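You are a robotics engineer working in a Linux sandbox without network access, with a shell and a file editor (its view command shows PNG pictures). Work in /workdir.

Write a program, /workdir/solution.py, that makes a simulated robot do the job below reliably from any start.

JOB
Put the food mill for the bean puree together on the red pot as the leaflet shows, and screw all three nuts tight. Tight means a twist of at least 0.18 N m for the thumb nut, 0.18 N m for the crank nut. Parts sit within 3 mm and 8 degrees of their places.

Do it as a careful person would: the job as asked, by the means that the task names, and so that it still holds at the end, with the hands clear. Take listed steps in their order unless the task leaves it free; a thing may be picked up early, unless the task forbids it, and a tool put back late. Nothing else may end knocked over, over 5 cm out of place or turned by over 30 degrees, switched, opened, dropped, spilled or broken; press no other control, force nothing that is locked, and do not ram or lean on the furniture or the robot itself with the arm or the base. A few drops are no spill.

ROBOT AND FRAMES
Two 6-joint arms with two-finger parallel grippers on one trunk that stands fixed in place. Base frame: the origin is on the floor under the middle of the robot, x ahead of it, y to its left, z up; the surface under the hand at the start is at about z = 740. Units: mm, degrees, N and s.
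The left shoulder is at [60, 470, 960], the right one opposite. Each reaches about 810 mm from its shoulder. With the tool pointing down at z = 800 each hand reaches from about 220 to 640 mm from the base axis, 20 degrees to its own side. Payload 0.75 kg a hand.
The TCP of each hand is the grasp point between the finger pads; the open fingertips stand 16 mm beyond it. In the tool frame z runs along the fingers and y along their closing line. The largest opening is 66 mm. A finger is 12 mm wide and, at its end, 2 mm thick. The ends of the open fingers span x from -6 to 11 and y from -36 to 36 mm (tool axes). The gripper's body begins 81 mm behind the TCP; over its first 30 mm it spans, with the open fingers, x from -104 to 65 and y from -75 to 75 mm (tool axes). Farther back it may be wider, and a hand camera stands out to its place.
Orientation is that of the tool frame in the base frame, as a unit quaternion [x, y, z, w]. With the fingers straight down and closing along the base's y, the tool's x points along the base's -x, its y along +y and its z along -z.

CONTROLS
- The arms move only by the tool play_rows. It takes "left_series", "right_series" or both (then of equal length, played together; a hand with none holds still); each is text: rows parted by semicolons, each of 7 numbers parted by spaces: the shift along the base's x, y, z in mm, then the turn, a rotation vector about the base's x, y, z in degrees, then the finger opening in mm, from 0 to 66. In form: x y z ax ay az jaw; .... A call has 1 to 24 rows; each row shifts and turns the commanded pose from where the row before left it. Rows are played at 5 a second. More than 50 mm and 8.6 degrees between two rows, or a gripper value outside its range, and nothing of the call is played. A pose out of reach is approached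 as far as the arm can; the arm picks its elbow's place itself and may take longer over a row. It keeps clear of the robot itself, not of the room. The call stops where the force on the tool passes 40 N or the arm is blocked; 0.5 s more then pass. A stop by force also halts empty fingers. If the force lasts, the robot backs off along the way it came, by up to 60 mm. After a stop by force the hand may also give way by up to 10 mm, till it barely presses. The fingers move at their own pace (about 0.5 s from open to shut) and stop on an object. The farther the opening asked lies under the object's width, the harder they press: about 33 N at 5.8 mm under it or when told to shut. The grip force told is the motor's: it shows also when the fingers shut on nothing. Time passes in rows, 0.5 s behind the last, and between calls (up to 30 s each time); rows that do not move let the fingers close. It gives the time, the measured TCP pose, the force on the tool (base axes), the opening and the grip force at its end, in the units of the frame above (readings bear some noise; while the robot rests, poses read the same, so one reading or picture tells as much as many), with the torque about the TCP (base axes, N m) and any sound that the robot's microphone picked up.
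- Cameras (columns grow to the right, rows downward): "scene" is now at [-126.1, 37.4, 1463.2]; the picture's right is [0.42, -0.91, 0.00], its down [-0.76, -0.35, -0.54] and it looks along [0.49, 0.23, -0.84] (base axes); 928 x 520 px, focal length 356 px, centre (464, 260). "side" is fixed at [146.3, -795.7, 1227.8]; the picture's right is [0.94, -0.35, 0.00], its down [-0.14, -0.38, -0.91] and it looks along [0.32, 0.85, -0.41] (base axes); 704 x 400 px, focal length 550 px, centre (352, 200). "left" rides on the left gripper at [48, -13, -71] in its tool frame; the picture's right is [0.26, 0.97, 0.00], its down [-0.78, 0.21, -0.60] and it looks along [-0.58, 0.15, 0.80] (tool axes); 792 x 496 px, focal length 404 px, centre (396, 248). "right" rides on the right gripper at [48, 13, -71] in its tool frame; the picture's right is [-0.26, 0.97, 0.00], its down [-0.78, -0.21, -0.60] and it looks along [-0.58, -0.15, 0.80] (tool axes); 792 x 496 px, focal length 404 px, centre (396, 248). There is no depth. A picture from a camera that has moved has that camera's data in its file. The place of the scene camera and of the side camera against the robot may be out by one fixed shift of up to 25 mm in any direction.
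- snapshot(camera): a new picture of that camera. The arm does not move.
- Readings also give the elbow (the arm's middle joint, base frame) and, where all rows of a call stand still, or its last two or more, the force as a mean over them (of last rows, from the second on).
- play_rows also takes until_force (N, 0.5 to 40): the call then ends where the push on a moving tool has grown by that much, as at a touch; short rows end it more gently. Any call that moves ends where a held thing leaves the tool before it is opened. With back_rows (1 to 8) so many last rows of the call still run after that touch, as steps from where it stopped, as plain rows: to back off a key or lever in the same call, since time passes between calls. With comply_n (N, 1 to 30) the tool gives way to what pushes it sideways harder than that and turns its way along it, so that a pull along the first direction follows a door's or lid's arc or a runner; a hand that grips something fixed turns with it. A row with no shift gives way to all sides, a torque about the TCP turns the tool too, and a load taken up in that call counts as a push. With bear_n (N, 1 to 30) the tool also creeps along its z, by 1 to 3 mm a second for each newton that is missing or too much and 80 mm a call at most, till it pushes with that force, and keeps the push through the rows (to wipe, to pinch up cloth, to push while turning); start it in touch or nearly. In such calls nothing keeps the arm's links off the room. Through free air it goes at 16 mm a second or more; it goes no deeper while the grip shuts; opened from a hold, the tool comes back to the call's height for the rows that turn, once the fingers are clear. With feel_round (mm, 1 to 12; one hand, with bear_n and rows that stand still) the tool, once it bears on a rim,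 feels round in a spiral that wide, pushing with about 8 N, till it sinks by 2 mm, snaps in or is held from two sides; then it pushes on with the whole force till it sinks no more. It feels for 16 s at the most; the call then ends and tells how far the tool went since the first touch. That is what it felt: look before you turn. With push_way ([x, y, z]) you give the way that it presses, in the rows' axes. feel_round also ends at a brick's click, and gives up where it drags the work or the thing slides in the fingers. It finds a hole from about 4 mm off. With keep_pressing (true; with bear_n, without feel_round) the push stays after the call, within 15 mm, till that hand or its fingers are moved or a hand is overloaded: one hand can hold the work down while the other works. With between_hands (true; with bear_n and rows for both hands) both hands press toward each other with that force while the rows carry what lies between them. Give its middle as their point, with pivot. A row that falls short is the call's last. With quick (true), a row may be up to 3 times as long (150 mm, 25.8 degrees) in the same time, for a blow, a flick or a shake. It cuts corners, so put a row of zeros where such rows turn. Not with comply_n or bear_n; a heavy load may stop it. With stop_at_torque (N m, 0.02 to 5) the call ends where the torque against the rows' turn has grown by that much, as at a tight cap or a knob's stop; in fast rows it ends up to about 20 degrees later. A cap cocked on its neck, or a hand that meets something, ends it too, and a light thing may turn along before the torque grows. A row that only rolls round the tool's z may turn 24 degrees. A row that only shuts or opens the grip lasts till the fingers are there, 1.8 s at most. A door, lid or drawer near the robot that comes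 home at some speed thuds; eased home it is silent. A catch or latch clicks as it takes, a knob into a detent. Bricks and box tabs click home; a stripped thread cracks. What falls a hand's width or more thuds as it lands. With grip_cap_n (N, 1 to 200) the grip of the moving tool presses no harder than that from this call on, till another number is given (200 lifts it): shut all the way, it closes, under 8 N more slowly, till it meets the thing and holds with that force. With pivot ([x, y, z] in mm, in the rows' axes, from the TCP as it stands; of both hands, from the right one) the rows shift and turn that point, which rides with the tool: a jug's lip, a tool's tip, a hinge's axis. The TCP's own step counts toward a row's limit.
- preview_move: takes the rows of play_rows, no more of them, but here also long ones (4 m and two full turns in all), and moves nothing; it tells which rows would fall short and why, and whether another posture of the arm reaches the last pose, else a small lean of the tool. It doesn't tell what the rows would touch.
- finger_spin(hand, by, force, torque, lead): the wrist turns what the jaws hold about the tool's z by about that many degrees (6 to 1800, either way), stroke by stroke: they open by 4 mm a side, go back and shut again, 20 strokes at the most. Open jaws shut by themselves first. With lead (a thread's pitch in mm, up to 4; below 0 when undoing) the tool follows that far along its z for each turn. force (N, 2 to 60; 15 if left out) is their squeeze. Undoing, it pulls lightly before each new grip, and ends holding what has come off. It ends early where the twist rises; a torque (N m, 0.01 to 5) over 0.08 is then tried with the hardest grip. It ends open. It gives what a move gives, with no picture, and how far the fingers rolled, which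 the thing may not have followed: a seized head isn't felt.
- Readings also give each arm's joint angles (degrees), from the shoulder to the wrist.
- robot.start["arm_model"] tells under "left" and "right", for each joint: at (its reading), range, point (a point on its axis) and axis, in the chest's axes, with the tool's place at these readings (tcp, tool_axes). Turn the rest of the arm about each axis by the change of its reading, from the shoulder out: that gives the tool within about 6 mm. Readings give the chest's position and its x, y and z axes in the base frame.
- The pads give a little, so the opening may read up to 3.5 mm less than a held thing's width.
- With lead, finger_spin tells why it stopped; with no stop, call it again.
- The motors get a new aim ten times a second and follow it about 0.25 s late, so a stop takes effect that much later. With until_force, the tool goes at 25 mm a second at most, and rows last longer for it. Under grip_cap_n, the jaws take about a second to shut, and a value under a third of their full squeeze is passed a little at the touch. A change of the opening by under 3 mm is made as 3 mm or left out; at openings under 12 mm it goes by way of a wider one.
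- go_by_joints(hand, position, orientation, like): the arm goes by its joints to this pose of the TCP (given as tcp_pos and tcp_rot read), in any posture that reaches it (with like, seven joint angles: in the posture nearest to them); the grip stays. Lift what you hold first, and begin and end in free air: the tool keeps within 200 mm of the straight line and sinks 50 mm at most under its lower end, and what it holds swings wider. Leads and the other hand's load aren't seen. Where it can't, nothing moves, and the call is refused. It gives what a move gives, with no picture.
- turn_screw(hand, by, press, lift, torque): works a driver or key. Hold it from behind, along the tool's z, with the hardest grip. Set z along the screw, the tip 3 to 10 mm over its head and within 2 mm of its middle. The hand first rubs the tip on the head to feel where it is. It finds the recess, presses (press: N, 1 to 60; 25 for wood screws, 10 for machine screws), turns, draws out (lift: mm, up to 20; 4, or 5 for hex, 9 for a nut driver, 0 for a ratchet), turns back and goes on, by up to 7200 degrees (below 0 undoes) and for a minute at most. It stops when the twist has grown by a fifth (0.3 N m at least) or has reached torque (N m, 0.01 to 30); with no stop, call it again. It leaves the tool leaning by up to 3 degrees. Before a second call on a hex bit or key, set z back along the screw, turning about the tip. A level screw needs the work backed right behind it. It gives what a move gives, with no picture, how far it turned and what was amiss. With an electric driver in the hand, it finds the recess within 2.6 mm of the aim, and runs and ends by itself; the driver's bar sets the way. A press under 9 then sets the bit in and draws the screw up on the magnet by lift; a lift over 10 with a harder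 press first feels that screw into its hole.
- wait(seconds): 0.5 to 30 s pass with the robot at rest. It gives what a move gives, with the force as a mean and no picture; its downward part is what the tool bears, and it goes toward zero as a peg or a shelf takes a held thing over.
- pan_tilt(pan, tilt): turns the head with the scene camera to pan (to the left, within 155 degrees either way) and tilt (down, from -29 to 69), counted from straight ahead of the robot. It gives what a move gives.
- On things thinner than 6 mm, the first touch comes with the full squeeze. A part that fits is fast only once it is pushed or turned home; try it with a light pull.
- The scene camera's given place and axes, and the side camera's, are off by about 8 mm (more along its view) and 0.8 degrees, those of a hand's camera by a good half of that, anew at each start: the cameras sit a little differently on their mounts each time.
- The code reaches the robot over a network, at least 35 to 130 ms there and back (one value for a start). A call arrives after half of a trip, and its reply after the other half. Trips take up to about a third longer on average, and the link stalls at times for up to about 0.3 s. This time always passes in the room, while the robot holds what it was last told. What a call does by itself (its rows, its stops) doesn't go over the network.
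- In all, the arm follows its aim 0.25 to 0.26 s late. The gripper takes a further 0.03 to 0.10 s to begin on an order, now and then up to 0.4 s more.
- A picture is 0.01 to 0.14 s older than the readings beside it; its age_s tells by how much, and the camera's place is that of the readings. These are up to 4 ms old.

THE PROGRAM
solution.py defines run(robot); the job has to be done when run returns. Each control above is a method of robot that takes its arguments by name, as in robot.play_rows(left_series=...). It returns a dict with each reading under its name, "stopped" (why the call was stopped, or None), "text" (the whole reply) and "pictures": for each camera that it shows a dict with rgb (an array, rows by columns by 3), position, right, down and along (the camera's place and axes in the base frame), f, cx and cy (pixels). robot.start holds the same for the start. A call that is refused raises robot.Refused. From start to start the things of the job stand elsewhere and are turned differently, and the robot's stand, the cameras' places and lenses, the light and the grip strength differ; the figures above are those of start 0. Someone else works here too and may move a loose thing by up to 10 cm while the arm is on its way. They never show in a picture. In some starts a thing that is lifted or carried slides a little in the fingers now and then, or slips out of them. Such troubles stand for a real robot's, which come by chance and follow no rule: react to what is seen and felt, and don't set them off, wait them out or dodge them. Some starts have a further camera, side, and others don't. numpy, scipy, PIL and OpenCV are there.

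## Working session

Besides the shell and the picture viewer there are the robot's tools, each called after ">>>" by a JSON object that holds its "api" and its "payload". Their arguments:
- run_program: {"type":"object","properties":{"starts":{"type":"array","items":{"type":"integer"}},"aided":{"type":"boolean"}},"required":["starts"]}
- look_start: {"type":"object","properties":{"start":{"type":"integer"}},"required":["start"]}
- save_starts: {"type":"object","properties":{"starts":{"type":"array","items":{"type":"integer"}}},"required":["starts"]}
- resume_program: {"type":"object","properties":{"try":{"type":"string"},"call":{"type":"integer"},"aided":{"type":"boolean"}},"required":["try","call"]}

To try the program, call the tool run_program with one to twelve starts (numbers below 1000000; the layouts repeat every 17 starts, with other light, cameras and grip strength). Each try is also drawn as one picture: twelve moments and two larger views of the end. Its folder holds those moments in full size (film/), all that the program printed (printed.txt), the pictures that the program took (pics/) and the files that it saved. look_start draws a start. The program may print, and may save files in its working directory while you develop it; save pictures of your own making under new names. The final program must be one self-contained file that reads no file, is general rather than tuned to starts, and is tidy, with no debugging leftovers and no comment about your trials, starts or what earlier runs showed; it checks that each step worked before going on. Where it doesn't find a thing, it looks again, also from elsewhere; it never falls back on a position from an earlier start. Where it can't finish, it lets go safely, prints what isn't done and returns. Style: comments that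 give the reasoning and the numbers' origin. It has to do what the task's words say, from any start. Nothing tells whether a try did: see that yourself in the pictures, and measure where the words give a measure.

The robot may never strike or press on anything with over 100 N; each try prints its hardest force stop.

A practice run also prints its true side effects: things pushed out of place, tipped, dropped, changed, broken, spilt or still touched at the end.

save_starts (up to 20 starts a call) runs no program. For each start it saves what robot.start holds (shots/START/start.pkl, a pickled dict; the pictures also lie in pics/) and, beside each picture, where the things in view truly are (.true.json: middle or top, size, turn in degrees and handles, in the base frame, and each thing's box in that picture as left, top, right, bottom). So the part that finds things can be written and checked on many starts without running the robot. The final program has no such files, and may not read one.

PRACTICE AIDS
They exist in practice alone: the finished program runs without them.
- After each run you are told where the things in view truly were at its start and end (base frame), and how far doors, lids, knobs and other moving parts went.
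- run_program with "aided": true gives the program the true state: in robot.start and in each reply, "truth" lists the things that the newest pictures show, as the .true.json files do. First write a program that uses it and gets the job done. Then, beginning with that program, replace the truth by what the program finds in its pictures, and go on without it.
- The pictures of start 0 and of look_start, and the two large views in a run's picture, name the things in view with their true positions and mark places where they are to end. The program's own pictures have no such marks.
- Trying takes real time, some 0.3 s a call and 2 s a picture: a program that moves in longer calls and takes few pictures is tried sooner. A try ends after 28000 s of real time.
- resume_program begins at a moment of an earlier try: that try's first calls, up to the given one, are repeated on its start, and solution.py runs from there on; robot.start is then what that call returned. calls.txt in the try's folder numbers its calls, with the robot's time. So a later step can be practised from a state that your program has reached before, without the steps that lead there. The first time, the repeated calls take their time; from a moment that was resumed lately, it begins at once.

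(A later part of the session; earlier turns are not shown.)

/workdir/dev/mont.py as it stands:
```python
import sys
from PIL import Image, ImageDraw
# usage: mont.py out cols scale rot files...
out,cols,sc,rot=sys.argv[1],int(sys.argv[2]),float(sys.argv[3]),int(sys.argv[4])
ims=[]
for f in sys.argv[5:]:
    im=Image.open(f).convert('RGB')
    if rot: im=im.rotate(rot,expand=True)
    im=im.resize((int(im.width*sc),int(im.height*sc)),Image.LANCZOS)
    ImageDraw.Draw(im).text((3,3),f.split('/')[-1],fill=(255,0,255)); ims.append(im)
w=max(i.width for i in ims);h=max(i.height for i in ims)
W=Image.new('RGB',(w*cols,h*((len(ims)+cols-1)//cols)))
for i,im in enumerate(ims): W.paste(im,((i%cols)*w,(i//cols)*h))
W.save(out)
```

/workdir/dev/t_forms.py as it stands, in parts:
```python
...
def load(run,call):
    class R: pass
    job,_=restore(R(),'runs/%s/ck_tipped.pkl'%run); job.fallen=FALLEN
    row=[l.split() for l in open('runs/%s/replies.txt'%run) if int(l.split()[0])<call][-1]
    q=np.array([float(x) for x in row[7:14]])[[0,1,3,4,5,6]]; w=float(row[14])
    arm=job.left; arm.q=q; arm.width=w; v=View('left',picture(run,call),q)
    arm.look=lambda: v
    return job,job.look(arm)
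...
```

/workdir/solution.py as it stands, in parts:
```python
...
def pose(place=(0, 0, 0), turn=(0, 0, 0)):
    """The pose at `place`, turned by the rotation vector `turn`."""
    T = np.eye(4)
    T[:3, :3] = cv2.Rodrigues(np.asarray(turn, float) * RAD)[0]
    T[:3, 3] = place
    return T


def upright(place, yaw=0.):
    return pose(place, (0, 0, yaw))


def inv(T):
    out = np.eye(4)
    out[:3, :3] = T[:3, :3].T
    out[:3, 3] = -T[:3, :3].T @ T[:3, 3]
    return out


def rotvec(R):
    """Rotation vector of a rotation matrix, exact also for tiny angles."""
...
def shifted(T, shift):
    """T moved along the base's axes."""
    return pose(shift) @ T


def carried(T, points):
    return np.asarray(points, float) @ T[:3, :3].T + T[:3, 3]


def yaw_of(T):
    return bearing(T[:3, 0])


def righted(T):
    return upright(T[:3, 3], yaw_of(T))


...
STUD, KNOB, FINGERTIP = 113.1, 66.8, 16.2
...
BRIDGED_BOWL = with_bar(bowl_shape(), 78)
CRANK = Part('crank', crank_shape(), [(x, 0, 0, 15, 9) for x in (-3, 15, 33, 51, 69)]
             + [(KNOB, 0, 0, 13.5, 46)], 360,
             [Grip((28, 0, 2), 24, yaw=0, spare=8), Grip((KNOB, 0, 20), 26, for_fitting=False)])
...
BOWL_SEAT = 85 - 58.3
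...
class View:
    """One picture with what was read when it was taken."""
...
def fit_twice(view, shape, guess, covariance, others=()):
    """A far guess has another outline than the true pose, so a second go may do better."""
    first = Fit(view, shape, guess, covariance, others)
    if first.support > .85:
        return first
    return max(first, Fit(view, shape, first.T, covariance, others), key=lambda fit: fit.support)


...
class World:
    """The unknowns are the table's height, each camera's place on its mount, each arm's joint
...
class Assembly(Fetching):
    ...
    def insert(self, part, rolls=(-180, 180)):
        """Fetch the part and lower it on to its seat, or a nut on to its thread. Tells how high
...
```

View /tmp/m1.png

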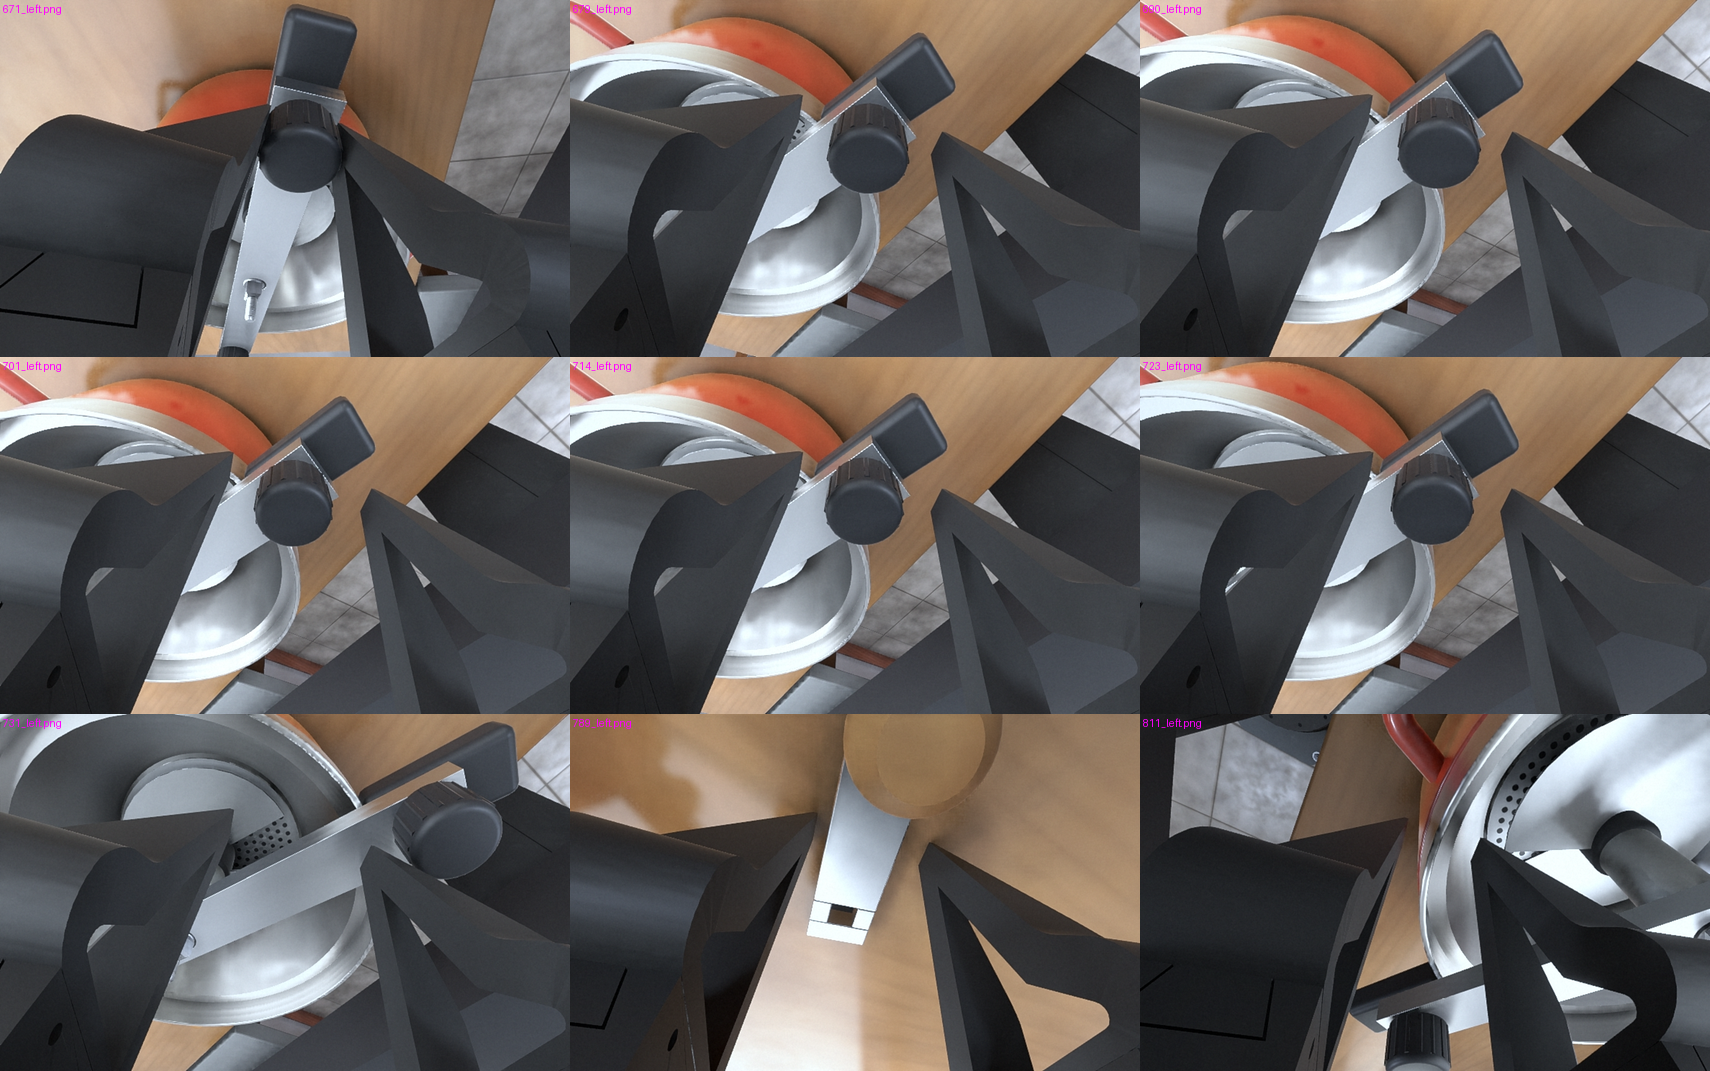

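```bash
cd /workdir && cat src/f_arm.py; sed -n '/^class Grip/,$p' src/c_parts.py | head -220
```

```text
# ----------------------------------------------------------------------------------------
# Moving an arm whose joints are soft and have friction.
# ----------------------------------------------------------------------------------------

class Trouble(Exception):
    """A step didn't work; the text says what was seen or felt."""


class Arm:
    """A joint rests anywhere within a dead band round its aim, and that band sags with the
    load. So each aim leads the wanted angle by the sag and by half the band, and the rest is
    corrected from the readings. Only changes of the aim are sent, never the aim itself."""

    # Degrees, from the difference between commanded and read angles.
    SAG = np.array([0, -1.55, -.75, 0, 0, 0])
    BAND, BAND_PER_LOAD = np.array([.2, .05, .45, .12, .12, .25]), np.array([0, .93, 0, 0, 0, 0])
    # Turning a big joint back by less than this is less exact than making up for it elsewhere.
    LEAST_RETURN = np.array([.25, .25, .5, .04, .04, .1])
    # What errors cost: 1 mm sideways as much as 2.5 mm of height, 2 degrees of lean, 0.5 of yaw.
    COST = np.array([1, 1, .4, .5, .5, 2])
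    OPEN = 66.

    def __init__(self, robot, world, hand):
        self.robot, self.world, self.hand, self.chain = robot, world, hand, world.chains[hand]
        self.jaw, self.other = self.OPEN, None
        self.take_over(robot.start)

    def read(self, reply):
        T = from_quaternion(reply[self.hand + '_tcp_pos'], reply[self.hand + '_tcp_rot'])
        self.q, self.width = self.chain.joints(T), reply[self.hand + '_gripper_width']
        self.twist = -float(T[:3, 2] @ reply[self.hand + '_ft_torque'])     # what the hand exerts
        return reply

    def take_over(self, reply):
        """After a call in which the robot chose the aim, assume it is the read pose."""
        self.read(reply)
        self.way = np.zeros(6)
        self.aim = self.q + self.lead(self.q, self.way)
        return reply

    @property
    def tool(self):
        return self.world.tool(self.hand, self.q)

    def band(self, q):
        return self.BAND + self.BAND_PER_LOAD * np.abs(self.chain.weight(q))

    def lead(self, q, way):
        return self.SAG * self.chain.weight(q) + way * self.band(q)

    def play(self, steps, **options):
        rows = ['%.3f %.3f %.3f %.4f %.4f %.4f %.1f' % (*step, self.jaw) for step in steps]
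        for first in range(0, len(rows), 24):
            series = {self.hand + '_series': ';'.join(rows[first:first + 24])}
            reply = self.read(self.robot.play_rows(**series, **options))
            self.other.read(reply)              # it may have been pushed, or have sagged
            if reply['stopped']:
                self.take_over(reply)
                if 'stop_at_torque' in options:
                    break
                raise Trouble('the %s arm was stopped: %s' % (self.hand, reply['stopped']))
        return reply

    def send(self, aims, rest):
        """Go through the aims, in rows no longer than the robot takes."""
        steps, poses = [], [self.chain.tool(aim) for aim in [self.aim, *aims]]
        for A, B in zip(poses, poses[1:]):
            step = np.r_[(B - A)[:3, 3], rotvec((B @ inv(A))[:3, :3])]
            count = int(np.ceil(max(norm(step[:3]) / 48, norm(step[3:]) / 8.4, 1e-6)))
            steps += [step / count] * count
        self.aim = aims[-1]
        self.play(steps + [np.zeros(6)] * rest)

    def follow(self, path, rest, touching=False):
        """Run through the joint angles in `path`, a row each, then stand for `rest` rows.
        Unless the tool may be touching something, the lag is then taken to be the dead band."""
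        start, way = self.q, self.way.copy()
        moved, before, aims = np.zeros(6, bool), self.q, []
        for q in np.clip(path, *(self.chain.limits + (1, -1)).T):
            moving = np.abs(q - before) > 1e-4
            way[moving], moved = np.sign(q - before)[moving], moved | moving
            if before is start:                 # take up the slack before anything moves
                aims.append(np.where(moving, start + self.lead(start, way), self.aim))
            aims.append(np.where(moved, q + self.lead(q, way), self.aim))
            before = q
        self.way = way
        self.send(aims, rest)
        if not touching:
            self.aim = np.where(moved, self.q + self.lead(self.q, way), self.aim)

    def relax(self, sink=0.):
        """Aim at the middle of each dead band, or `sink` mm under it. With no pull on them, the
        joints don't creep when the wrist rolls or the fingers open."""
        q, self.way = self.chain.joints(shifted(self.chain.tool(self.q), -sink * UP)), np.zeros(6)
        self.send([q + self.lead(q, self.way)], 0)

    def swing(self, T, speed=40., rest=3):
        """A long move, with all joints turning evenly: so it neither cuts through the arm's own
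        stand nor straightens the wrist or rolls it past its stop. Where the tool would dip on
        the way, it is raised. `speed` is the most mm in a row."""
        start, goal = self.q, self.world.joints_for(self.hand, T)
        poses = [self.chain.tool(q) for q in np.linspace(start, goal, 9)]
        steps = np.array([change_between(A, B) for A, B in zip(poses, poses[1:])])
        length, angle = (np.linalg.norm(part, axis=1).sum() for part in np.hsplit(steps, 2))
        count = int(np.ceil(max(length / speed, angle / min(8., speed / 4)))) + 2
        # The first and last two rows are shorter, so that a held part isn't jerked.
        pace, path = np.minimum(np.minimum(np.arange(count), np.arange(count)[::-1]) + 1, 3), []
        for share in np.cumsum(pace) / pace.sum():
            q = start + share * (goal - start)
            tool = self.chain.tool(q)
            dip = (poses[0] + share * (poses[-1] - poses[0]) - tool)[2, 3]
            path.append(self.chain.joints(shifted(tool, UP * dip)) if dip > .5 else q)
        self.follow(path, rest)

    def toward(self, T, point):
        """Joint angles that bring `point` (tool frame) to its place under T and spare the
        joints tiny returns."""
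        goal = self.world.joints_for(self.hand, T)
        step = goal - self.q
        axes, points = self.chain.axes(goal)
        tip = carried(self.chain.tool(goal), point)
        J = self.COST[:, None] * np.c_[np.cross(axes, tip - points) * RAD, axes].T
        hold, wanted = np.zeros(6, bool), J @ step
        for _ in range(3):
            hold |= np.abs(step) < np.where(step * self.way > 0, 0.03, self.LEAST_RETURN)
            A = J * ~hold
            start = (goal - self.q) * ~hold
            step = start + np.linalg.solve(A.T @ A + 0.05 * np.eye(6), A.T @ (wanted - A @ start))
        return self.q + step

    def glide(self, T, point=(0, 0, 0), speed=6., rest=3, touching=False):
        """A short, straight move."""
        goal = self.toward(T, point)
        A, B = self.chain.tool(self.q), self.chain.tool(goal)
        change = change_between(A, B)
        count = int(np.ceil(max(norm(change[:3]), 3 * norm(change[3:]), 1e-6) / speed))
        still = np.abs(goal - self.q) < 1e-6
        path = [np.where(still, self.q, self.chain.joints(blend(A, B, (i + 1) / count)))
                for i in range(count)]
        self.follow(path, rest, touching)

    def error(self, T, point=(0, 0, 0)):
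        """How far `point` (base axes) and the tool's turn are from their places under T."""
        tool = self.tool
        return np.r_[carried(tool, point) - carried(T, point), rotvec((tool @ inv(T))[:3, :3])]

    def settle(self, T, point=(0, 0, 0), within=0.3, tries=6):
        """Correct until `point` is within so many mm sideways; height and lean count less."""
        for _ in range(tries):
            error = self.error(T, point)
            if (norm(error[:2]) < within and abs(error[2]) < 1 + 5 * within
                    and norm(error[3:5]) < 0.6 + within and abs(error[5]) < 0.05 + within):
                return True
            self.glide(T, point, speed=3.)
        return False

    def haul(self, T, within):
        """Bring the tool to T against a drag: aim beyond T by as much as it has lagged."""
        beyond, first = T, self.error(T)[:2]
        for _ in range(4):
            lag = self.error(T)[:2]
            if lag @ first <= within * norm(first):             # there, or past it
                break
            beyond = shifted(beyond, -np.r_[np.clip(lag, -10, 10), 0])
            self.glide(beyond, speed=3., touching=True)
        self.relax()                            # let the pull go before the fingers do

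    @property
    def rolled(self):
        """The last joint's angle about the tool's z, which is clockwise seen from above."""
        return self.chain.sense * self.q[5]

    def roll(self, to, rate=23.5, **options):
        """Turn the last joint alone, by `rate` degrees a row."""
        angle, axis = to - self.rolled, self.chain.tool(self.aim)[:3, 2]
        count = int(np.ceil(abs(angle) / rate + 1e-6))
        reply = self.play([np.r_[0, 0, 0, axis * angle / count]] * count, **options)
        self.aim[5], self.way[5] = self.q[5], 0
        return reply

    def grip(self, opening, force=200):
        """Set the fingers and tell the opening that they reach."""
        self.jaw = float(np.clip(opening, 0, self.OPEN))
        self.play([np.zeros(6)], grip_cap_n=force)
        return self.width

    def look(self):
        picture = self.robot.snapshot(camera=self.hand)['pictures'][self.hand]
        return View(self.hand, picture, self.q)
class Grip:
    """The fingertips reach down to `place` on the part and find it `width` thick. They close
    at the angle `yaw` to the part's y axis, or at any angle if that is None."""

    def __init__(self, place, width, yaw=None, spare=12, on_axis=False, for_fitting=True):
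        self.place, self.width, self.spare = np.array(place, float), width, spare
        self.yaws = range(0, 360, 15) if yaw is None else (yaw, yaw + 180)
        self.pad, self.for_fitting = PAD * (not on_axis, 1, 1), for_fitting
        self.opening = width + 2 * spare

    def agrees(self, width):
        """Whether the shut fingers read this grip's width; the pads give by up to 3.5 mm."""
        return self.width - 4.5 < width < self.width + 3.5


def pot_shape():
    shape = Shape(7.).turned([(0, 0), (84, 0), (95, 11), (94.8, 84), (92.3, 85), (90, 85),
                              (89, 5), (0, 5)], rings=(4,), walls=(2,)).ring(94, 84.2, rounded=.8)
    shape.spacing = 4.
    for y in (1, -1):
        shape.line((-16, y * 118, 70.3), (16, y * 118, 70.3), rounded=5)
        for x in (1, -1):
            shape.line((x * 27.3, y * 97, 69), (x * 24.3, y * 112, 70.3), rounded=5)
    return shape


def bowl_shape():
    shape = Shape(7.).turned([(51.8, 2.8), (61.2, 2.8), (85.4, 60.9), (93.7, 60.9), (93.7, 77.5),
                              (96, 77.5), (96, 58.3), (87.3, 58.3), (64, 0)],
                             rings=(0, 1, 2, 4, 5, 6), walls=(5, 7))
    shape.spacing = 4.
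    for x in (1, -1):
        shape.block(*sorted((x * 98, x * 147)), 11.2, 64.7, 76.2)
        for z in (75.5, 65.4):
            shape.line((x * 146.1, -10, z), (x * 146.1, 10, z), rounded=1.7)
            for y in (10.5, -10.5):
                shape.line((x * 100, y, z), (x * 145, y, z), rounded=1.7)
        shape.turned([(3.1, 77.2), (3.1, 99.3), (2.4, 100), (0, 100)], rings=(2,), walls=(0,),
                     x=x * STUD)
    return shape


def sieve_shape():
    return Shape(4.).turned([(59.5, 0), (59.5, 3.2), (5.9, 3.2), (5.9, 18), (4.7, 19), (0, 19)],
                            rings=(1, 4), walls=(2,))


def paddle_shape():
    """A blade that winds up by 22 mm, a hub, a round shaft, a square and a thread."""
    shape, share = Shape(4.), np.linspace(0, 1, 70)
    blade = np.array([heading(1 + 333 * s) for s in share])
    rise = np.outer(1 + 21.9 * share, UP)
    shape.curve(56.2 * blade + rise)
    for end in (0, -1):
        shape.line(18 * blade[end] + rise[end], 54 * blade[end] + rise[end])
    shape.spacing = 3.
    shape.turned([(0, 0), (58, 0)])
    shape.turned([(14.5, 2), (14.5, 20), (14.5, 27.9), (13.3, 29.1), (6.3, 29.1), (6.3, 81.9),
                  (4.5, 81.9), (4.5, 90), (3.1, 90), (3.1, 103.4), (2.3, 104.1), (0, 104.1)],
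                 rings=(5, 10), walls=(1, 4, 8)).ring(13.3, 27.9, rounded=1.2)
    for x, y in ((4.5, 4.5), (4.5, -4.5), (-4.5, 4.5), (-4.5, -4.5)):
        shape.line((x, y, 83), (x, y, 89))
    return shape.frame(-4.5, 4.5, 4.5, 90)


def bush_shape():
    return Shape(2.5).turned([(12.15, 0), (12.15, 41), (6.95, 41), (6.95, 0)], rings=(0, 1, 2),
                             walls=(0,))


def with_bar(shape, z):
    """The shape, with the bridge bar added at the height z."""
    shape.frame(-127.1, 127.1, 13.2, z + 10).block(-127, 127, 13.2, z, z + 10)
    return shape.ring(7, z + 10).ring(3.65, z + 10, STUD).ring(3.65, z + 10, -STUD)


def crank_shape():
    shape = Shape(3.).frame(-14.1, 80.1, 12.1, 8.6).block(-14.1, 80.1, 12.1, 0, 8.6)
    shape.turned([(7.3, 8.6), (11.7, 16), (13.1, 38), (8, 46), (0, 46)], rings=(3,),
                 walls=(0, 1), x=KNOB).ring(6.2, 38, KNOB, rounded=6.9)
    shape.spacing = 2.
    return shape.frame(-4.85, 4.85, 4.85, 8.6)


def nut_shape(radius, height):
    """A cylinder with a rounded, closed top. Its thin ribs widen it, but not at its lower edge.
    Little but the hole tells which way up it is, so that gets many points."""
    shape = Shape(2.).turned([(0, 0), (radius, 0), (radius + .7, height - 4),
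                              (radius - 2.1, height), (0, height)], rings=(1,), walls=(1,))
    shape.ring(radius - 3, height - 3, rounded=3)
    shape.spacing = .8
    return shape.ring(2.7, 0)


def leaflet_shape():
    """A board that leans back."""
    shape, corners = Shape(14.), [(-211, -92, 0), (211, -92, 0), (211, 65, 257), (-211, 65, 257)]
    for i in range(4):
        shape.line(corners[i - 1], corners[i])
    return shape


def finger_shape(opening):
    """The sharp edges of both fingers near their tips, in the tool's frame."""
    shape = Shape(2.)
    for side in (1, -1):
        front, back, inner, outer, shoulder = (
            np.array([x, side * (y + opening / 2), z]) for x, y, z in (
                (7.8, 0, 16.2), (-1.8, 0, 16.2), (-17.2, 4.3, -26.6), (7.8, 2.5, 16.2),
                (13.5, 14.3, -11.3)))
        shape.curve(np.linspace(front, back, 8)[1:-1])
        shape.curve(np.linspace(back, inner, 20)[1:]).curve(np.linspace(outer, shoulder, 16)[1:])
    return shape


STUD, KNOB, FINGERTIP = 113.1, 66.8, 16.2
PAD = np.array([1.5, 0, 9])                     # the middle of what the pads hold, tool frame

POT = Part('pot', pot_shape(), [(0, 0, 88, 95, 85), (0, 0, 0, 89, 5)] + [
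    (x, y, 0, 18, 76) for x in (-16, 16) for y in (-107, 107)], 180)
# Pinched by its thin rim, the bowl would lever weak fingers open. So they span from the inside
# of the rim to the end of a handle, and friction bears its weight's moment over 54 mm.
BOWL = Part('mill bowl', bowl_shape(), [(0, 0, 93, 96, 78), (0, 0, 84, 96, 61), (0, 0, 72, 96, 45)]
            + [(s * x, 0, 0, 15, 78) for x in (108, 122, 136) for s in (1, -1)]
            + [(s * STUD, 0, 0, 5, 100) for s in (1, -1)], 180,
            [Grip((x, 0, 65), 54, yaw=90, spare=6) for x in (120.7, -120.7)])
SIEVE = Part('sieve disc', sieve_shape(), [(0, 0, 0, 60, 3), (0, 0, 0, 6, 19)], 0,
             [Grip((0, 0, 5.5), 12)])
PADDLE = Part('paddle', paddle_shape(), [(0, 0, 0, 57, 24), (0, 0, 0, 15, 29), (0, 0, 0, 7, 104)],
              360, [Grip((0, 0, 50), 12.5)])
BUSH = Part('spacer bush', bush_shape(), [(0, 0, 0, 12, 41)], 0, [Grip((0, 0, 19), 24)])
BAR = Part('bridge bar', with_bar(Shape(5.), 0),
           [(x, 0, 0, 16, 10) for x in np.linspace(-116, 116, 13)], 180,
           [Grip((0, 0, 2), 26, yaw=0, spare=8)])
BRIDGED_BOWL = with_bar(bowl_shape(), 78)
CRANK = Part('crank', crank_shape(), [(x, 0, 0, 15, 9) for x in (-3, 15, 33, 51, 69)]
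             + [(KNOB, 0, 0, 13.5, 46)], 360,
             [Grip((28, 0, 2), 24, yaw=0, spare=8), Grip((KNOB, 0, 20), 26, for_fitting=False)])
# The wrist will spin the nuts, so they are gripped right on its axis.
THUMB_NUT = Part('thumb nut', nut_shape(13, 18.5), [(0, 0, 0, 13.5, 19)], 0,
                 [Grip((0, 0, 3.5), 26, on_axis=True)])
CRANK_NUT = Part('crank nut', nut_shape(14, 21.5), [(0, 0, 0, 14.5, 22)], 0,
                 [Grip((0, 0, 4.5), 28, on_axis=True)])
LEAFLET = Part('leaflet', leaflet_shape(), [(x, 30 * step - 92, 0, 30, 49 * step)
                                            for x in np.linspace(-185, 185, 10)
                                            for step in range(1, 6)], 360)

ON_SIDE = [Fallen(BUSH, 180), Fallen(THUMB_NUT, 360), Fallen(CRANK_NUT, 360)]
FALLEN = ON_SIDE + [Fallen(nut, 0) for nut in ON_SIDE[1:]]     # the bush has no top or bottom

# What can be drawn along without lifting it: the grip, and the angles by which that may be turned
# round the part's axis so that it stays clear of the handles.
HOLDS = {POT: (Grip((0, 92.3, 60), 6, yaw=0), np.r_[30:151:15, 210:331:15]),
         BOWL: (Grip((0, 94.8, 66), 2.3, yaw=0), np.r_[-45:46:15, 135:226:15]),
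         CRANK: (Grip((KNOB, 0, 24), 26, yaw=0), [0])}
BY_THE_BAR = (Grip((58, 0, 80), 26, yaw=0, spare=8), [0, 180])     # the bowl, between two nuts

# Heights of the undersides above the table once the mill is together: the bowl's step lies on
# the pot's rim, and each further part on the one before.
BOWL_SEAT = 85 - 58.3
SEAT = {BOWL: BOWL_SEAT, SIEVE: BOWL_SEAT + 2.8, PADDLE: BOWL_SEAT + 6, BUSH: BOWL_SEAT + 35.8,
        BAR: BOWL_SEAT + 78, THUMB_NUT: BOWL_SEAT + 88, CRANK: BOWL_SEAT + 88.8,
        CRANK_NUT: BOWL_SEAT + 97.6}
```

```bash
cd /workdir && cat src/d_vision.py; cat dev/runpics.py
```

```text
# ----------------------------------------------------------------------------------------
# Pictures, and fitting a model's edges to them.
# ----------------------------------------------------------------------------------------

class View:
    """One picture with what was read when it was taken."""

    def __init__(self, camera, picture, joints=None):
        self.camera, self.joints = camera, joints
        self.rgb = np.asarray(picture['rgb'])
        self.f = float(picture['f'])
        self.centre = np.array([picture['cx'], picture['cy']], float) - 0.5
        self.given = np.eye(4)
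        u, _, vt = np.linalg.svd(np.array([picture['right'], picture['down'], picture['along']]).T)
        self.given[:3, :3], self.given[:3, 3] = u @ vt, picture['position']
        self.blocked = np.zeros(self.rgb.shape[:2], np.uint8)
        self.find_slopes()

    def find_slopes(self):
        # On a log scale an edge is about as strong in shadow as in sunlight.
        soft = cv2.GaussianBlur(self.rgb.astype(np.float32), (0, 0), 0.9)
        level = np.log(soft + 0.35 * soft.mean() + 10)
        self.slopes = [cv2.Scharr(level, -1, 1, 0) / 32, cv2.Scharr(level, -1, 0, 1) / 32]

    def reduced(self, scale):
        """A copy with `scale` times as many pixels each way."""
        view = copy.copy(self)
        view.rgb, view.blocked = (cv2.resize(layer, None, fx=scale, fy=scale,
                                             interpolation=cv2.INTER_AREA)
                                  for layer in (self.rgb, self.blocked))
        view.f, view.centre = self.f * scale, (self.centre + 0.5) * scale - 0.5
        view.find_slopes()
        return view

    def project(self, points):
        return points[..., :2] / np.maximum(points[..., 2:], 1.) * self.f + self.centre

    def block(self, points, margin):
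        """Mark the convex hull of these points (camera frame) as covered."""
        hull = cv2.convexHull(np.clip(self.project(points), -2e4, 2e4).astype(np.int32))
        cv2.fillConvexPoly(self.blocked, hull, 1)
        cv2.polylines(self.blocked, [hull], True, 1, 2 * margin + 1)

    def is_open(self, pixels):
        """Which of the pixels lie in the picture and aren't covered."""
        height, width = self.blocked.shape
        u, v = np.rint(pixels[..., 0]).astype(int), np.rint(pixels[..., 1]).astype(int)
        inside = (u >= 2) & (v >= 2) & (u < width - 2) & (v < height - 2)
        return inside & (self.blocked[v * inside, u * inside] == 0)

    def edge_strength(self, pixels, normals):
        """The colour slope across the lines with these normals; 0 for edges that run otherwise."""
        grid = pixels.astype(np.float32)
        dx, dy = (cv2.remap(s, grid, None, cv2.INTER_LINEAR) for s in self.slopes)
        nx, ny = normals[:, 0, None, None], normals[:, 1, None, None]
        across, along = ((dx * nx + dy * ny) ** 2).sum(2), ((dy * nx - dx * ny) ** 2).sum(2)
        return np.sqrt(across) * (across / (across + along + 1e-9)) ** 3


class Outline:
    """The edge points of a shape at pose T (camera frame) that the picture can show."""

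    def __init__(self, view, shape, T, others=()):
        eye = inv(T)[:3, 3]
        points, tangents = shape.edges(eye)
        seen = carried(T, points)
        keep = (seen[:, 2] > 25) & ~shape.hides(points, eye)
        self.possible = int(keep.sum())
        for other, T_other in others:
            back = inv(T_other)
            keep &= ~other.hides(carried(back, seen), back[:3, 3])
        pixels = view.project(seen)
        run = view.project(seen + 0.01 * tangents @ T[:3, :3].T) - pixels
        length = np.linalg.norm(run, axis=1)
        # An edge that points at the camera shrinks to a dot and tells nothing.
        keep &= view.is_open(pixels) & (length > 0.002 * view.f / np.maximum(seen[:, 2], 1))
        self.keep = keep
        self.points, self.pixels, seen = points[keep], pixels[keep], seen[keep]
        self.normals = run[keep, ::-1] * (1, -1) / length[keep, None]
        # How far each point moves along its normal for a change of T.
        push = np.c_[self.normals, -(self.normals * seen[:, :2]).sum(1) / seen[:, 2]]
        push = (push * view.f / seen[:, 2:]) @ T[:3, :3]
        self.gain = np.c_[push, np.cross(self.points, push) * RAD]

    def __len__(self):
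        return len(self.points)

    def profiles(self, view, reach, step):
        """Edge strength along each normal, from -reach to reach pixels."""
        offsets = np.arange(-reach, reach + step / 2, step)
        pixels = self.pixels[:, None] + offsets[:, None] * self.normals[:, None]
        return offsets, view.edge_strength(pixels, self.normals) * view.is_open(pixels)


FAINT_EDGE = 0.03       # log-colour slope per pixel: above the wood's grain and the sensor's


def nearest_edges(view, outline, reach):
    """For each outline point: the offset of the best edge close by, and a weight from 0 to 1."""
    offsets, strength = outline.profiles(view, reach + 0.5, 0.5)
    left, mid, right = strength[:, :-2], strength[:, 1:-1], strength[:, 2:]
    worth = (mid >= left) * (mid > right) * mid ** 2 / (mid ** 2 + FAINT_EDGE ** 2)
    best = np.argmax(worth * np.sqrt(mid) * np.exp(-2 * (offsets[1:-1] / reach) ** 2), axis=1)
    a, b, c, weight = (x[np.arange(len(best)), best] for x in (left, mid, right, worth))
    fraction = np.clip((a - c) / np.minimum(2 * (a - 2 * b + c), -1e-9), -0.5, 0.5)
    return offsets[1:-1][best] + 0.5 * fraction, weight


def best_change(view, outline, mean, spread):
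    """The change of pose that lays the outline on most edges, by annealed sampling from the
    prior (mean, spread). It looks at all points at once, so single wrong edges don't catch it."""
    rng = np.random.default_rng(0)
    gain = outline.gain @ spread
    wobble = np.linalg.norm(gain, axis=1)
    reach = int(np.clip(3 * wobble.max() + 3, 4, 90))
    _, strength = outline.profiles(view, reach, 0.5)
    peaks = strength >= cv2.dilate(strength, np.ones((1, 5), np.uint8))
    worth = (peaks * strength ** 2 / (strength ** 2 + FAINT_EDGE ** 2)).astype(np.float32)
    base, rows = outline.gain @ mean + reach, np.arange(len(outline))
    draws = rng.standard_normal((1200, 6))
    width = max(float(np.median(wobble)) / 2.5, 1.)
    while True:
        lobe = np.exp(-0.5 * (np.arange(-int(6 * width), int(6 * width) + 1) / (2 * width)) ** 2)
        padded = np.pad(worth, ((0, 0), (len(lobe) // 2,) * 2))
        reward = np.max([w * padded[:, i:i + worth.shape[1]] for i, w in enumerate(lobe)], axis=0)
        for _ in range(2):
            where = np.clip(np.rint(2 * (base + draws @ gain.T)), 0, 4 * reach).astype(int)
            # The prior only breaks ties: three sigma cost what 4 % of the outline bring.
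            score = reward[rows, where].mean(1) - 0.004 * (draws ** 2).sum(1)
            elite = draws[np.argsort(-score)[:60]]
            step = (elite[rng.integers(60, size=1140)] - elite[rng.integers(60, size=1140)])
            draws = np.vstack([elite, elite[rng.integers(60, size=1140)]
                               + step * rng.uniform(0.1, 0.8, (1140, 1))])
        if width <= 0.7:
            return mean + spread @ elite[0]
        width = max(width / 1.6, 0.7)


def best_yaw(view, shape, T, others, within):
    """T, turned about the part's axis so that most of the outline lies on edges. This is for
    parts that are round but for a few small features."""
    def support(yaw):
        outline = Outline(view, shape, T @ upright((0, 0, 0), yaw), others)
        if len(outline) < 12:
            return 0.
        offset, weight = nearest_edges(view, outline, 3.)
        # A point that the picture can't show counts as much as one that is hardly borne out.
        return np.sum(weight * np.exp(-0.5 * (offset / 1.5) ** 2) - 0.25)

    # Another yaw has to win by more than a few chance hits.
    yaws = np.r_[0, np.arange(-within, within, 1 + within / 90)]
    return T @ upright((0, 0, 0), max(yaws, key=lambda yaw: support(yaw) + 3 * (yaw == 0)))


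class Fit:
    """A shape fitted to a picture. Near the pose T (camera frame), the edges ask for
    root @ change = wish, each row with unit variance. `support` is the share of the
    outline's `count` points that lie on an edge, `shown` the share that the picture can show."""

    def __init__(self, view, shape, guess, covariance, others=()):
        self.camera, self.joints, self.given = view.camera, view.joints, view.given
        self.T, self.support, self.shown, self.count = guess, 0., 0., 0
        spread = np.linalg.cholesky(covariance + 1e-8 * np.eye(6))
        firmness = np.linalg.inv(spread @ spread.T)
        outline = Outline(view, shape, guess, others)
        if len(outline) < 12:
            return
        self.T = nudged(guess, best_change(view, outline, np.zeros(6), spread))
        for reach in (4., 3., 2.5, 2.):
            outline = Outline(view, shape, self.T, others)
            if len(outline) < 12:
                return
            offset, weight = nearest_edges(view, outline, reach)
            back, change = change_between(self.T, guess), np.zeros(6)
            # Neighbouring points share the model's errors: they count as 40 at 0.6 px each.
            scale = min(1., 40 / len(outline)) / 0.6 ** 2
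            for _ in range(5):
                miss = offset - outline.gain @ change
                trust = scale * weight / (1 + (miss / (0.35 * reach)) ** 2) ** 2
                normal = outline.gain.T @ (trust[:, None] * outline.gain)
                pull = outline.gain.T @ (trust * offset)
                change = np.linalg.solve(normal + firmness, pull + firmness @ back)
            self.T = nudged(self.T, change)
        self.root = np.linalg.cholesky(normal + 1e-7 * np.eye(6)).T
        self.wish = np.linalg.solve(self.root.T, pull - normal @ change)
        self.support = float(np.mean(weight * np.exp(-0.5 * (miss / 1.2) ** 2)))
        self.count, self.shown = len(outline), len(outline) / outline.possible


def fit_twice(view, shape, guess, covariance, others=()):
    """A far guess has another outline than the true pose, so a second go may do better."""
    first = Fit(view, shape, guess, covariance, others)
    if first.support > .85:
        return first
    return max(first, Fit(view, shape, first.T, covariance, others), key=lambda fit: fit.support)
import glob,json,cv2,numpy as np,functools,os
@functools.lru_cache(None)
def _index(run):
    calls=[int(l.split()[0]) for l in open('/workdir/runs/%s/calls.txt'%run) if 'snapshot' in l]
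    files=[f for f in sorted(glob.glob('/workdir/runs/%s/pics/*.png'%run),key=lambda f:int(os.path.basename(f).split('_')[0])) if not os.path.basename(f).startswith('000')]
    return dict(zip(calls[-len(files):],files))
def picfile(run,call): return _index(run)[call]
def picture(run,call):
    f=picfile(run,call); p=json.load(open(f[:-4]+'.json')); p['rgb']=cv2.imread(f)[...,::-1].copy(); return p
```

```bash
cd /workdir && cat > /tmp/h1.py <<'E'
import sys,json,cv2,numpy as np,pickle
sys.path.insert(0,'/workdir')
from solution import *
def pic(run,name):
    f='/workdir/runs/%s/pics/%s'%(run,name); p=json.load(open(f+'.json')); p['rgb']=cv2.imread(f+'.png')[...,::-1].copy(); return p
st=pickle.load(open('/workdir/shots/5/start.pkl','rb'))
W=World(st); M=W.mounts['left']
np.set_printoptions(precision=1,suppress=True,linewidth=160)
def go(run,name,shape,T,sig=(25,25,12,4,4,10)):
    v=View('left',pic(run,name))
    best=None
    for dx in (-20,0,20):
      for dy in (-20,0,20):
        g=inv(v.given)@shifted(T,np.array([dx,dy,0.]))
        f=fit_twice(v,shape,g,np.diag(np.array(sig,float)**2))
        if best is None or f.support*f.count>best.support*best.count: best=f
    f=best
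    tool=v.given@inv(M)
    tip=carried(inv(f.T)@inv(M),np.array([3,0,FINGERTIP]))
    Tw=v.given@f.T
    print(name,'support %.2f n %d'%(f.support,f.count),'tip in part',tip,'tool read',tool[:3,3],'part as read',Tw[:3,3],'yaw %.1f'%yaw_of(Tw),'lean',rotvec(inv(righted(Tw))[:3,:3]@Tw[:3,:3]))
    return f
if __name__=='__main__':
    R='036_start90'
    Tc=upright((333,319,740),-163); Tc=Tc@pose((-33,0,0))
    for n in ('781_left','784_left','789_left'): go(R,n,CRANK.shape,Tc)
    Tb=upright((371,118,740+BOWL_SEAT),-120)
    for n in ('774_left','776_left','803_left','808_left','811_left','838_left'): go(R,n,BRIDGED_BOWL,Tb,(15,15,10,3,3,6))
    Tb=upright((371,118,740+BOWL_SEAT),-101)
    for n in ('591_left',): go(R,n,BRIDGED_BOWL,Tb,(15,15,10,3,3,6))
E
python /tmp/h1.py
```

```text
781_left support 0.83 n 140 tip in part [ 98.    4.6 158.8] tool read [269.9 292.8 909.4] part as read [356.  326.8 733.3] yaw -158.0 lean [ 1.8 -0.7  0. ]
784_left support 0.90 n 90 tip in part [27.8  1.3 48.7] tool read [339.2 320.  796.8] part as read [362.2 329.1 732. ] yaw -157.7 lean [ 1.5  0.2 -0. ]
789_left support 0.77 n 91 tip in part [29.4  0.5  8.7] tool read [338.8 320.9 755.4] part as read [363.3 330.9 730.8] yaw -157.4 lean [ 1.7  0.7 -0. ]
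774_left support 0.58 n 492 tip in part [-72.5  -5.  233.9] tool read [ 404.4  178.1 1011.9] part as read [381.6 104.1 764.1] yaw -115.6 lean [ 1.6 -1.6  0. ]
776_left support 0.58 n 490 tip in part [-72.3   3.3 232.8] tool read [ 411.5  174.6 1010.8] part as read [381.2 103.8 764.1] yaw -115.6 lean [ 1.6 -1.8  0. ]
803_left support 0.57 n 492 tip in part [-76.    2.7 237.8] tool read [ 412.7  178.5 1015.8] part as read [381.5 103.8 764.2] yaw -115.7 lean [ 1.6 -1.7  0. ]
808_left support 0.43 n 355 tip in part [ 71.3 -68.5 112.4] tool read [286.5  82.8 887.8] part as read [376.7 116.4 757.1] yaw -114.8 lean [ 0.7 -2.4  0. ]
811_left support 0.37 n 332 tip in part [ 67.8 -66.3  70.3] tool read [290.8  83.9 846.5] part as read [377.4 117.3 757.7] yaw -114.6 lean [ 0.4 -2.3  0. ]
838_left support 0.35 n 332 tip in part [ 67.8 -68.9  68.7] tool read [286.4  85.  844.8] part as read [375.1 117.9 757.4] yaw -114.3 lean [ 0.2 -2.3  0. ]
591_left support 0.63 n 483 tip in part [-69.6   6.6 234.8] tool read [ 422.5  204.2 1011.8] part as read [397.3 132.  763.6] yaw -108.9 lean [ 1.5 -2.2  0. ]
```

```bash
cd /workdir && grep -h "gripped mill bowl" runs/02[67]_*/notes.txt runs/03[0-4]_*/notes.txt | awk '{print}' | awk '$0 !~ / 5[0-9]\.[0-9]/' | cut -c1-100 | head -70; echo; grep -h "bowl askew" runs/02[67]_*/notes.txt runs/03[0-4]_*/notes.txt | awk '{v=$NF; if (v<0) v=-v; if (v>3) print}' | head -40; cat dev/hooks.py | head -120
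```

```text
[688 1415s] gripped mill bowl 1.9 [0.74 0.   0.06]
[590 1211s] gripped mill bowl 2.0 [ 0.26 -0.   -0.59]
[521 1045s] gripped mill bowl 2.0 [ 0.99 -0.    1.47]
[573 1211s] gripped mill bowl 2.1 [ 0.28 -0.   -0.  ]
[370 857s] gripped mill bowl 1.8 [ 0.66 -0.    1.81]
[605 1224s] gripped mill bowl 2.2 [0.78 0.   1.41]
[599 1211s] gripped mill bowl 2.4 [ 0.95 -0.   -0.76]
[725 1479s] gripped mill bowl 1.9 [ 0.04 -0.    0.39]
[623 1229s] gripped mill bowl 1.9 [-0.13 -0.    2.33]
[519 1003s] gripped mill bowl 2.0 [ 0.28 -0.   -0.07]
[312 641s] gripped mill bowl 2.2 [ 0.11 -0.    1.19]
[334 716s] gripped mill bowl 1.9 [-0.65 -0.    0.26]
[624 1274s] gripped mill bowl 1.9 [-0.13 -0.   -0.27]
[561 1211s] gripped mill bowl 1.9 [-1.56  0.   -0.78]
[838 1711s] gripped mill bowl 25.3 [ 1.41 -0.    0.56]
[843 1702s] gripped mill bowl 25.5 [-0.04  0.    0.06]
[858 1724s] gripped mill bowl 25.5 [-0.42  0.   -0.65]
[609 1315s] gripped mill bowl 2.2 [-0.18 -0.   -0.66]
[896 1847s] gripped mill bowl 25.6 [ 0.22 -0.   -0.22]
[555 1129s] gripped mill bowl 2.0 [ 0.25 -0.    0.21]
[871 1742s] gripped mill bowl 25.5 [-0.92  0.   -0.39]
[885 1764s] gripped mill bowl 25.5 [0.1  0.   0.25]
[613 1216s] gripped mill bowl 1.9 [ 0.34 -0.    1.2 ]
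[921 1810s] gripped mill bowl 25.5 [-0.84 -0.    1.16]
[561 1124s] gripped mill bowl 1.9 [ 0.58 -0.    1.06]
[829 1658s] gripped mill bowl 25.4 [-0.73  0.    1.06]
[608 1207s] gripped mill bowl 2.0 [ 0.14 -0.   -0.26]
[891 1712s] gripped mill bowl 25.4 [-0.4  -0.    0.23]
[581 1210s] gripped mill bowl 2.9 [-0.32  0.   -0.21]
[621 1329s] gripped mill bowl 2.0 [-0.4 -0.   0.8]
[980 1947s] gripped mill bowl 25.3 [-1.02 -0.    0.81]
[532 1035s] gripped mill bowl 2.4 [0.18 0.   1.53]
[777 1440s] gripped mill bowl 25.6 [ 0.63 -0.    0.19]
[521 1050s] gripped mill bowl 1.8 [ 2.14 -0.    2.47]
[837 1658s] gripped mill bowl 25.5 [-0.81 -0.   -0.52]
[580 1227s] gripped mill bowl 1.9 [ 0.55  0.   -0.24]
[865 1733s] gripped mill bowl 25.5 [0.12 0.   1.16]
[881 1757s] gripped mill bowl 25.5 [0.1  0.   1.04]
[900 1788s] gripped mill bowl 25.5 [ 0.2  -0.    0.96]
[1002 1939s] gripped mill bowl 25.5 [ 0.2 -0.   0.3]
[1015 1959s] gripped mill bowl 25.5 [ 0.06  0.   -0.72]

[680 1402s] bowl askew -4.1
[582 1198s] bowl askew -9.38
[513 1032s] bowl askew -5.3
[565 1198s] bowl askew -13.97
[864 1647s] bowl askew -3.19
[596 1209s] bowl askew -9.17
[591 1199s] bowl askew -6.38
[717 1466s] bowl askew -6.21
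[614 1215s] bowl askew -8.7
[511 990s] bowl askew -6.86
[616 1260s] bowl askew -4.82
[550 1194s] bowl askew -3.95
[601 1302s] bowl askew -6.49
[547 1116s] bowl askew -4.67
[604 1201s] bowl askew -6.31
[553 1110s] bowl askew -4.38
[600 1194s] bowl askew -3.17
[523 1020s] bowl askew -7.67
[511 1034s] bowl askew -6.44
[570 1210s] bowl askew -3.23


# ======================= development hooks =======================
import pickle, os, time, sys
np.set_printoptions(suppress=True, linewidth=220, precision=2)
NAMES={'enamel pot':POT,'mill bowl':BOWL,'sieve disc':SIEVE,'mill paddle':PADDLE,'spacer bush':BUSH,'bridge bar':BAR,'crank':CRANK,'thumb nut':THUMB_NUT,'crank nut':CRANK_NUT}
DEV={'calls':0,'t':0,'truth':{},'n':0,'last':None}
class Proxy:
    def __init__(self,robot): self._r=robot; self.start=robot.start; self.Refused=robot.Refused
    def __getattr__(self,name):
        f=getattr(self._r,name)
        def call(**k):
            o=f(**k); DEV['calls']+=1; DEV['t']=o.get('t',DEV['t'])
            if 'left_tcp_pos' in o: DEV['last']=o
            if 'left_tcp_pos' in o and name!='snapshot':
                with open('replies.txt','a') as g: print(DEV['calls'],name,'%.1f'%o['t'],*['%s %s'%(h[0].upper(),' '.join('%.2f'%x for x in [*o[h+'_tcp_pos'],*o[h+'_joint angles'],o[h+'_gripper_width'],o[h+'_grip_force'],*o[h+'_wrist_force'],*o[h+'_ft_torque']])) for h in ('left','right')],'L' if 'left_series' in k else 'R',file=g)
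            if o.get('sound'): note('SOUND',o['sound'])
            if o.get('stopped') and 'torque' not in o['stopped']: note('STOPPED',o['stopped'])
            if o.get('truth'):
                DEV['truth']=o['truth']
                with open('truth.txt','a') as g:
                    for t in truths():
                        if t['name'] in NAMES: print(DEV['calls'],t['name'],t['centre'],'yaw',t['yaw'],'tilt',t['tilt'],t['foot_top_z'],file=g)
            return o
        return call
def note(*a):
    with open('notes.txt','a') as f: print('[%d %.0fs]'%(DEV['calls'],DEV['t']),*[np.round(x,2) if isinstance(x,(float,np.floating)) else x for x in a],file=f)
def truths():
    t=DEV['truth']; return t['things'] if isinstance(t,dict) else t
TRACE={'view':None,'items':[]}
def flush_trace():
    v=TRACE['view']
    if v is not None and TRACE['items']:
        im=cv2.resize(TRACE['rgb'][...,::-1],None,fx=2,fy=2,interpolation=cv2.INTER_CUBIC)
        for k,(name,pix,good,sup,shown) in enumerate(TRACE['items']):
            for p in pix: cv2.circle(im,tuple(np.rint(((p+.5)*2-.5)*16).astype(int)),16,(0,255,0) if good else (255,0,255),-1,cv2.LINE_AA,4)
            cv2.putText(im,'%s %.2f %.2f'%(name,sup,shown),(8,28+26*k),0,.8,(0,200,0) if good else (255,0,255),2)
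        cv2.imwrite('fit_%04d.jpg'%TRACE['call'],im,[cv2.IMWRITE_JPEG_QUALITY,70])
    TRACE['items']=[]
def trace(bench,view,thing,fit,good):
    if view is not TRACE['view']: flush_trace(); TRACE.update(view=view,rgb=view.rgb,call=DEV['calls'])
    T0=bench.world.seen_from(view,thing)
    o=Outline(view,thing.shape,fit.T,bench.covering(view,thing))
    TRACE['items'].append((thing.part.name+('*' if thing.hand else ''),o.pixels,good,fit.support,fit.shown))
    with open('fits.txt','a') as f: print(DEV['calls'],view.camera,thing.part.name,'held' if thing.hand else '','OK' if good else '--','sup %.2f shown %.2f'%(fit.support,fit.shown),change_between(T0,fit.T),file=f)
def _named():
    out={k:v for k,v in globals().items() if isinstance(v,Part) or (isinstance(v,type) and v.__module__==Part.__module__)}
    out.update({'FALLEN%d'%i:v for i,v in enumerate(FALLEN)}); out['FALLEN']=FALLEN
    for k,v in list(out.items()):
        if isinstance(v,Part):
            for i,g in enumerate(v.grips): out['%s.%d'%(k,i)]=g
    return out
def checkpoint(job,label,extra=None):
    flush_trace()
    ids={id(v):k for k,v in _named().items()}; ids[id(job.robot)]='robot'
    class P(pickle.Pickler):
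        def persistent_id(s,o): return ids.get(id(o))
    with open('ck_%s.pkl'%label,'wb') as f: P(f).dump((job,DEV['calls'],extra))
    note('=== checkpoint',label,'call',DEV['calls'],'cpu %.0f'%time.process_time())
def restore(robot,path):
    names=_named(); names['robot']=robot
    class U(pickle.Unpickler):
        def persistent_load(s,k): return names[k]
    job,DEV['calls'],extra=U(open(path,'rb')).load()
    if not hasattr(job,'suspects'): job.suspects=set()
    for t in job.standing: t.__dict__.setdefault('inspected',False)
    return job,extra
_run=globals().get('run')
def run(robot):
    robot=Proxy(robot)
    try: (globals().get('main') or _run)(robot)
    finally: flush_trace(); note('end cpu %.0f'%time.process_time())
```

```bash
cd /workdir && ls runs/036_start90/film; f=$(grep -l "^\[688 1415s\] gripped mill bowl" runs/0[23]*/notes.txt); d=$(dirname $f); echo $d; sed -n 680,696p $d/calls.txt | tr '\n' ';'; grep -E "^(68[5-9]|69[0-3]) " $d/replies.txt | cut -c1-150; cd runs/036_start90/; python ../../dev/mont.py /tmp/m1.png 2 1.15 0 pics/811_left.png pics/838_left.png film/$(ls film | sed -n 11p) pics/789_left.png
```

```text
00_0s.png
01_107s.png
02_209s.png
03_372s.png
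04_643s.png
05_844s.png
06_956s.png
07_1235s.png
08_1527s.png
09_1734s.png
10_1932s.png
11_2044s.png
runs/026_start35
680 1402.5 s snapshot;681 1405.8 s play_rows;682 1407.6 s play_rows;683 1407.7 s snapshot;684 1409.8 s play_rows;685 1411.8 s play_rows;686 1411.8 s snapshot;687 1413.7 s play_rows;688 1414.7 s play_rows;689 1416.9 s play_rows;690 1419.0 s play_rows;691 1419.8 s play_rows;692 1420.8 s play_rows;693 1422.5 s play_rows;694 1425.5 s play_rows;695 1425.6 s snapshot;696 1431.5 s play_rows;685 play_rows 1411.8 L 384.80 312.70 855.20 25.30 12.60 0.00 115.50 1.10 51.50 -27.30 26.60 0.10 -0.40 1.00 2.60 0.04 0.10 -0.01 R 294.90 -518.70 988.
687 play_rows 1413.7 L 385.60 312.30 850.60 25.70 13.20 0.00 115.70 0.30 50.60 -26.90 26.60 0.10 -0.90 0.90 2.30 0.01 0.05 -0.02 R 294.90 -518.70 988.
688 play_rows 1414.7 L 385.40 311.80 850.50 25.80 13.20 0.00 115.70 0.40 50.50 -26.80 1.90 30.30 1.00 1.50 4.80 -0.07 0.25 -0.02 R 294.90 -518.70 988.
689 play_rows 1416.9 L 383.60 314.20 850.40 25.40 12.80 0.00 116.30 0.70 50.40 -24.70 1.90 30.30 7.00 -3.70 -0.80 0.06 0.20 -0.35 R 294.90 -518.70 988
690 play_rows 1419.0 L 381.00 316.80 850.70 25.30 12.00 0.00 117.60 0.40 49.30 -23.60 1.90 29.70 6.40 -3.80 -0.30 -0.03 0.27 -0.19 R 294.90 -518.70 98
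691 play_rows 1419.8 L 381.00 316.80 850.70 25.40 12.00 0.00 117.60 0.40 49.30 -23.60 1.90 29.90 1.10 -1.10 -0.70 -0.06 0.33 -0.06 R 294.90 -518.70 98
692 play_rows 1420.8 L 382.00 316.80 850.60 25.40 12.00 0.00 117.60 0.20 49.10 -23.60 31.80 0.00 -0.50 -0.10 -1.70 0.03 0.13 -0.01 R 294.90 -518.70 98
693 play_rows 1422.5 L 384.10 316.00 916.00 25.40 5.20 0.00 112.10 0.10 61.00 -23.90 31.80 0.00 0.10 0.00 -3.70 0.04 -0.04 -0.01 R 294.90 -518.70 988.
```

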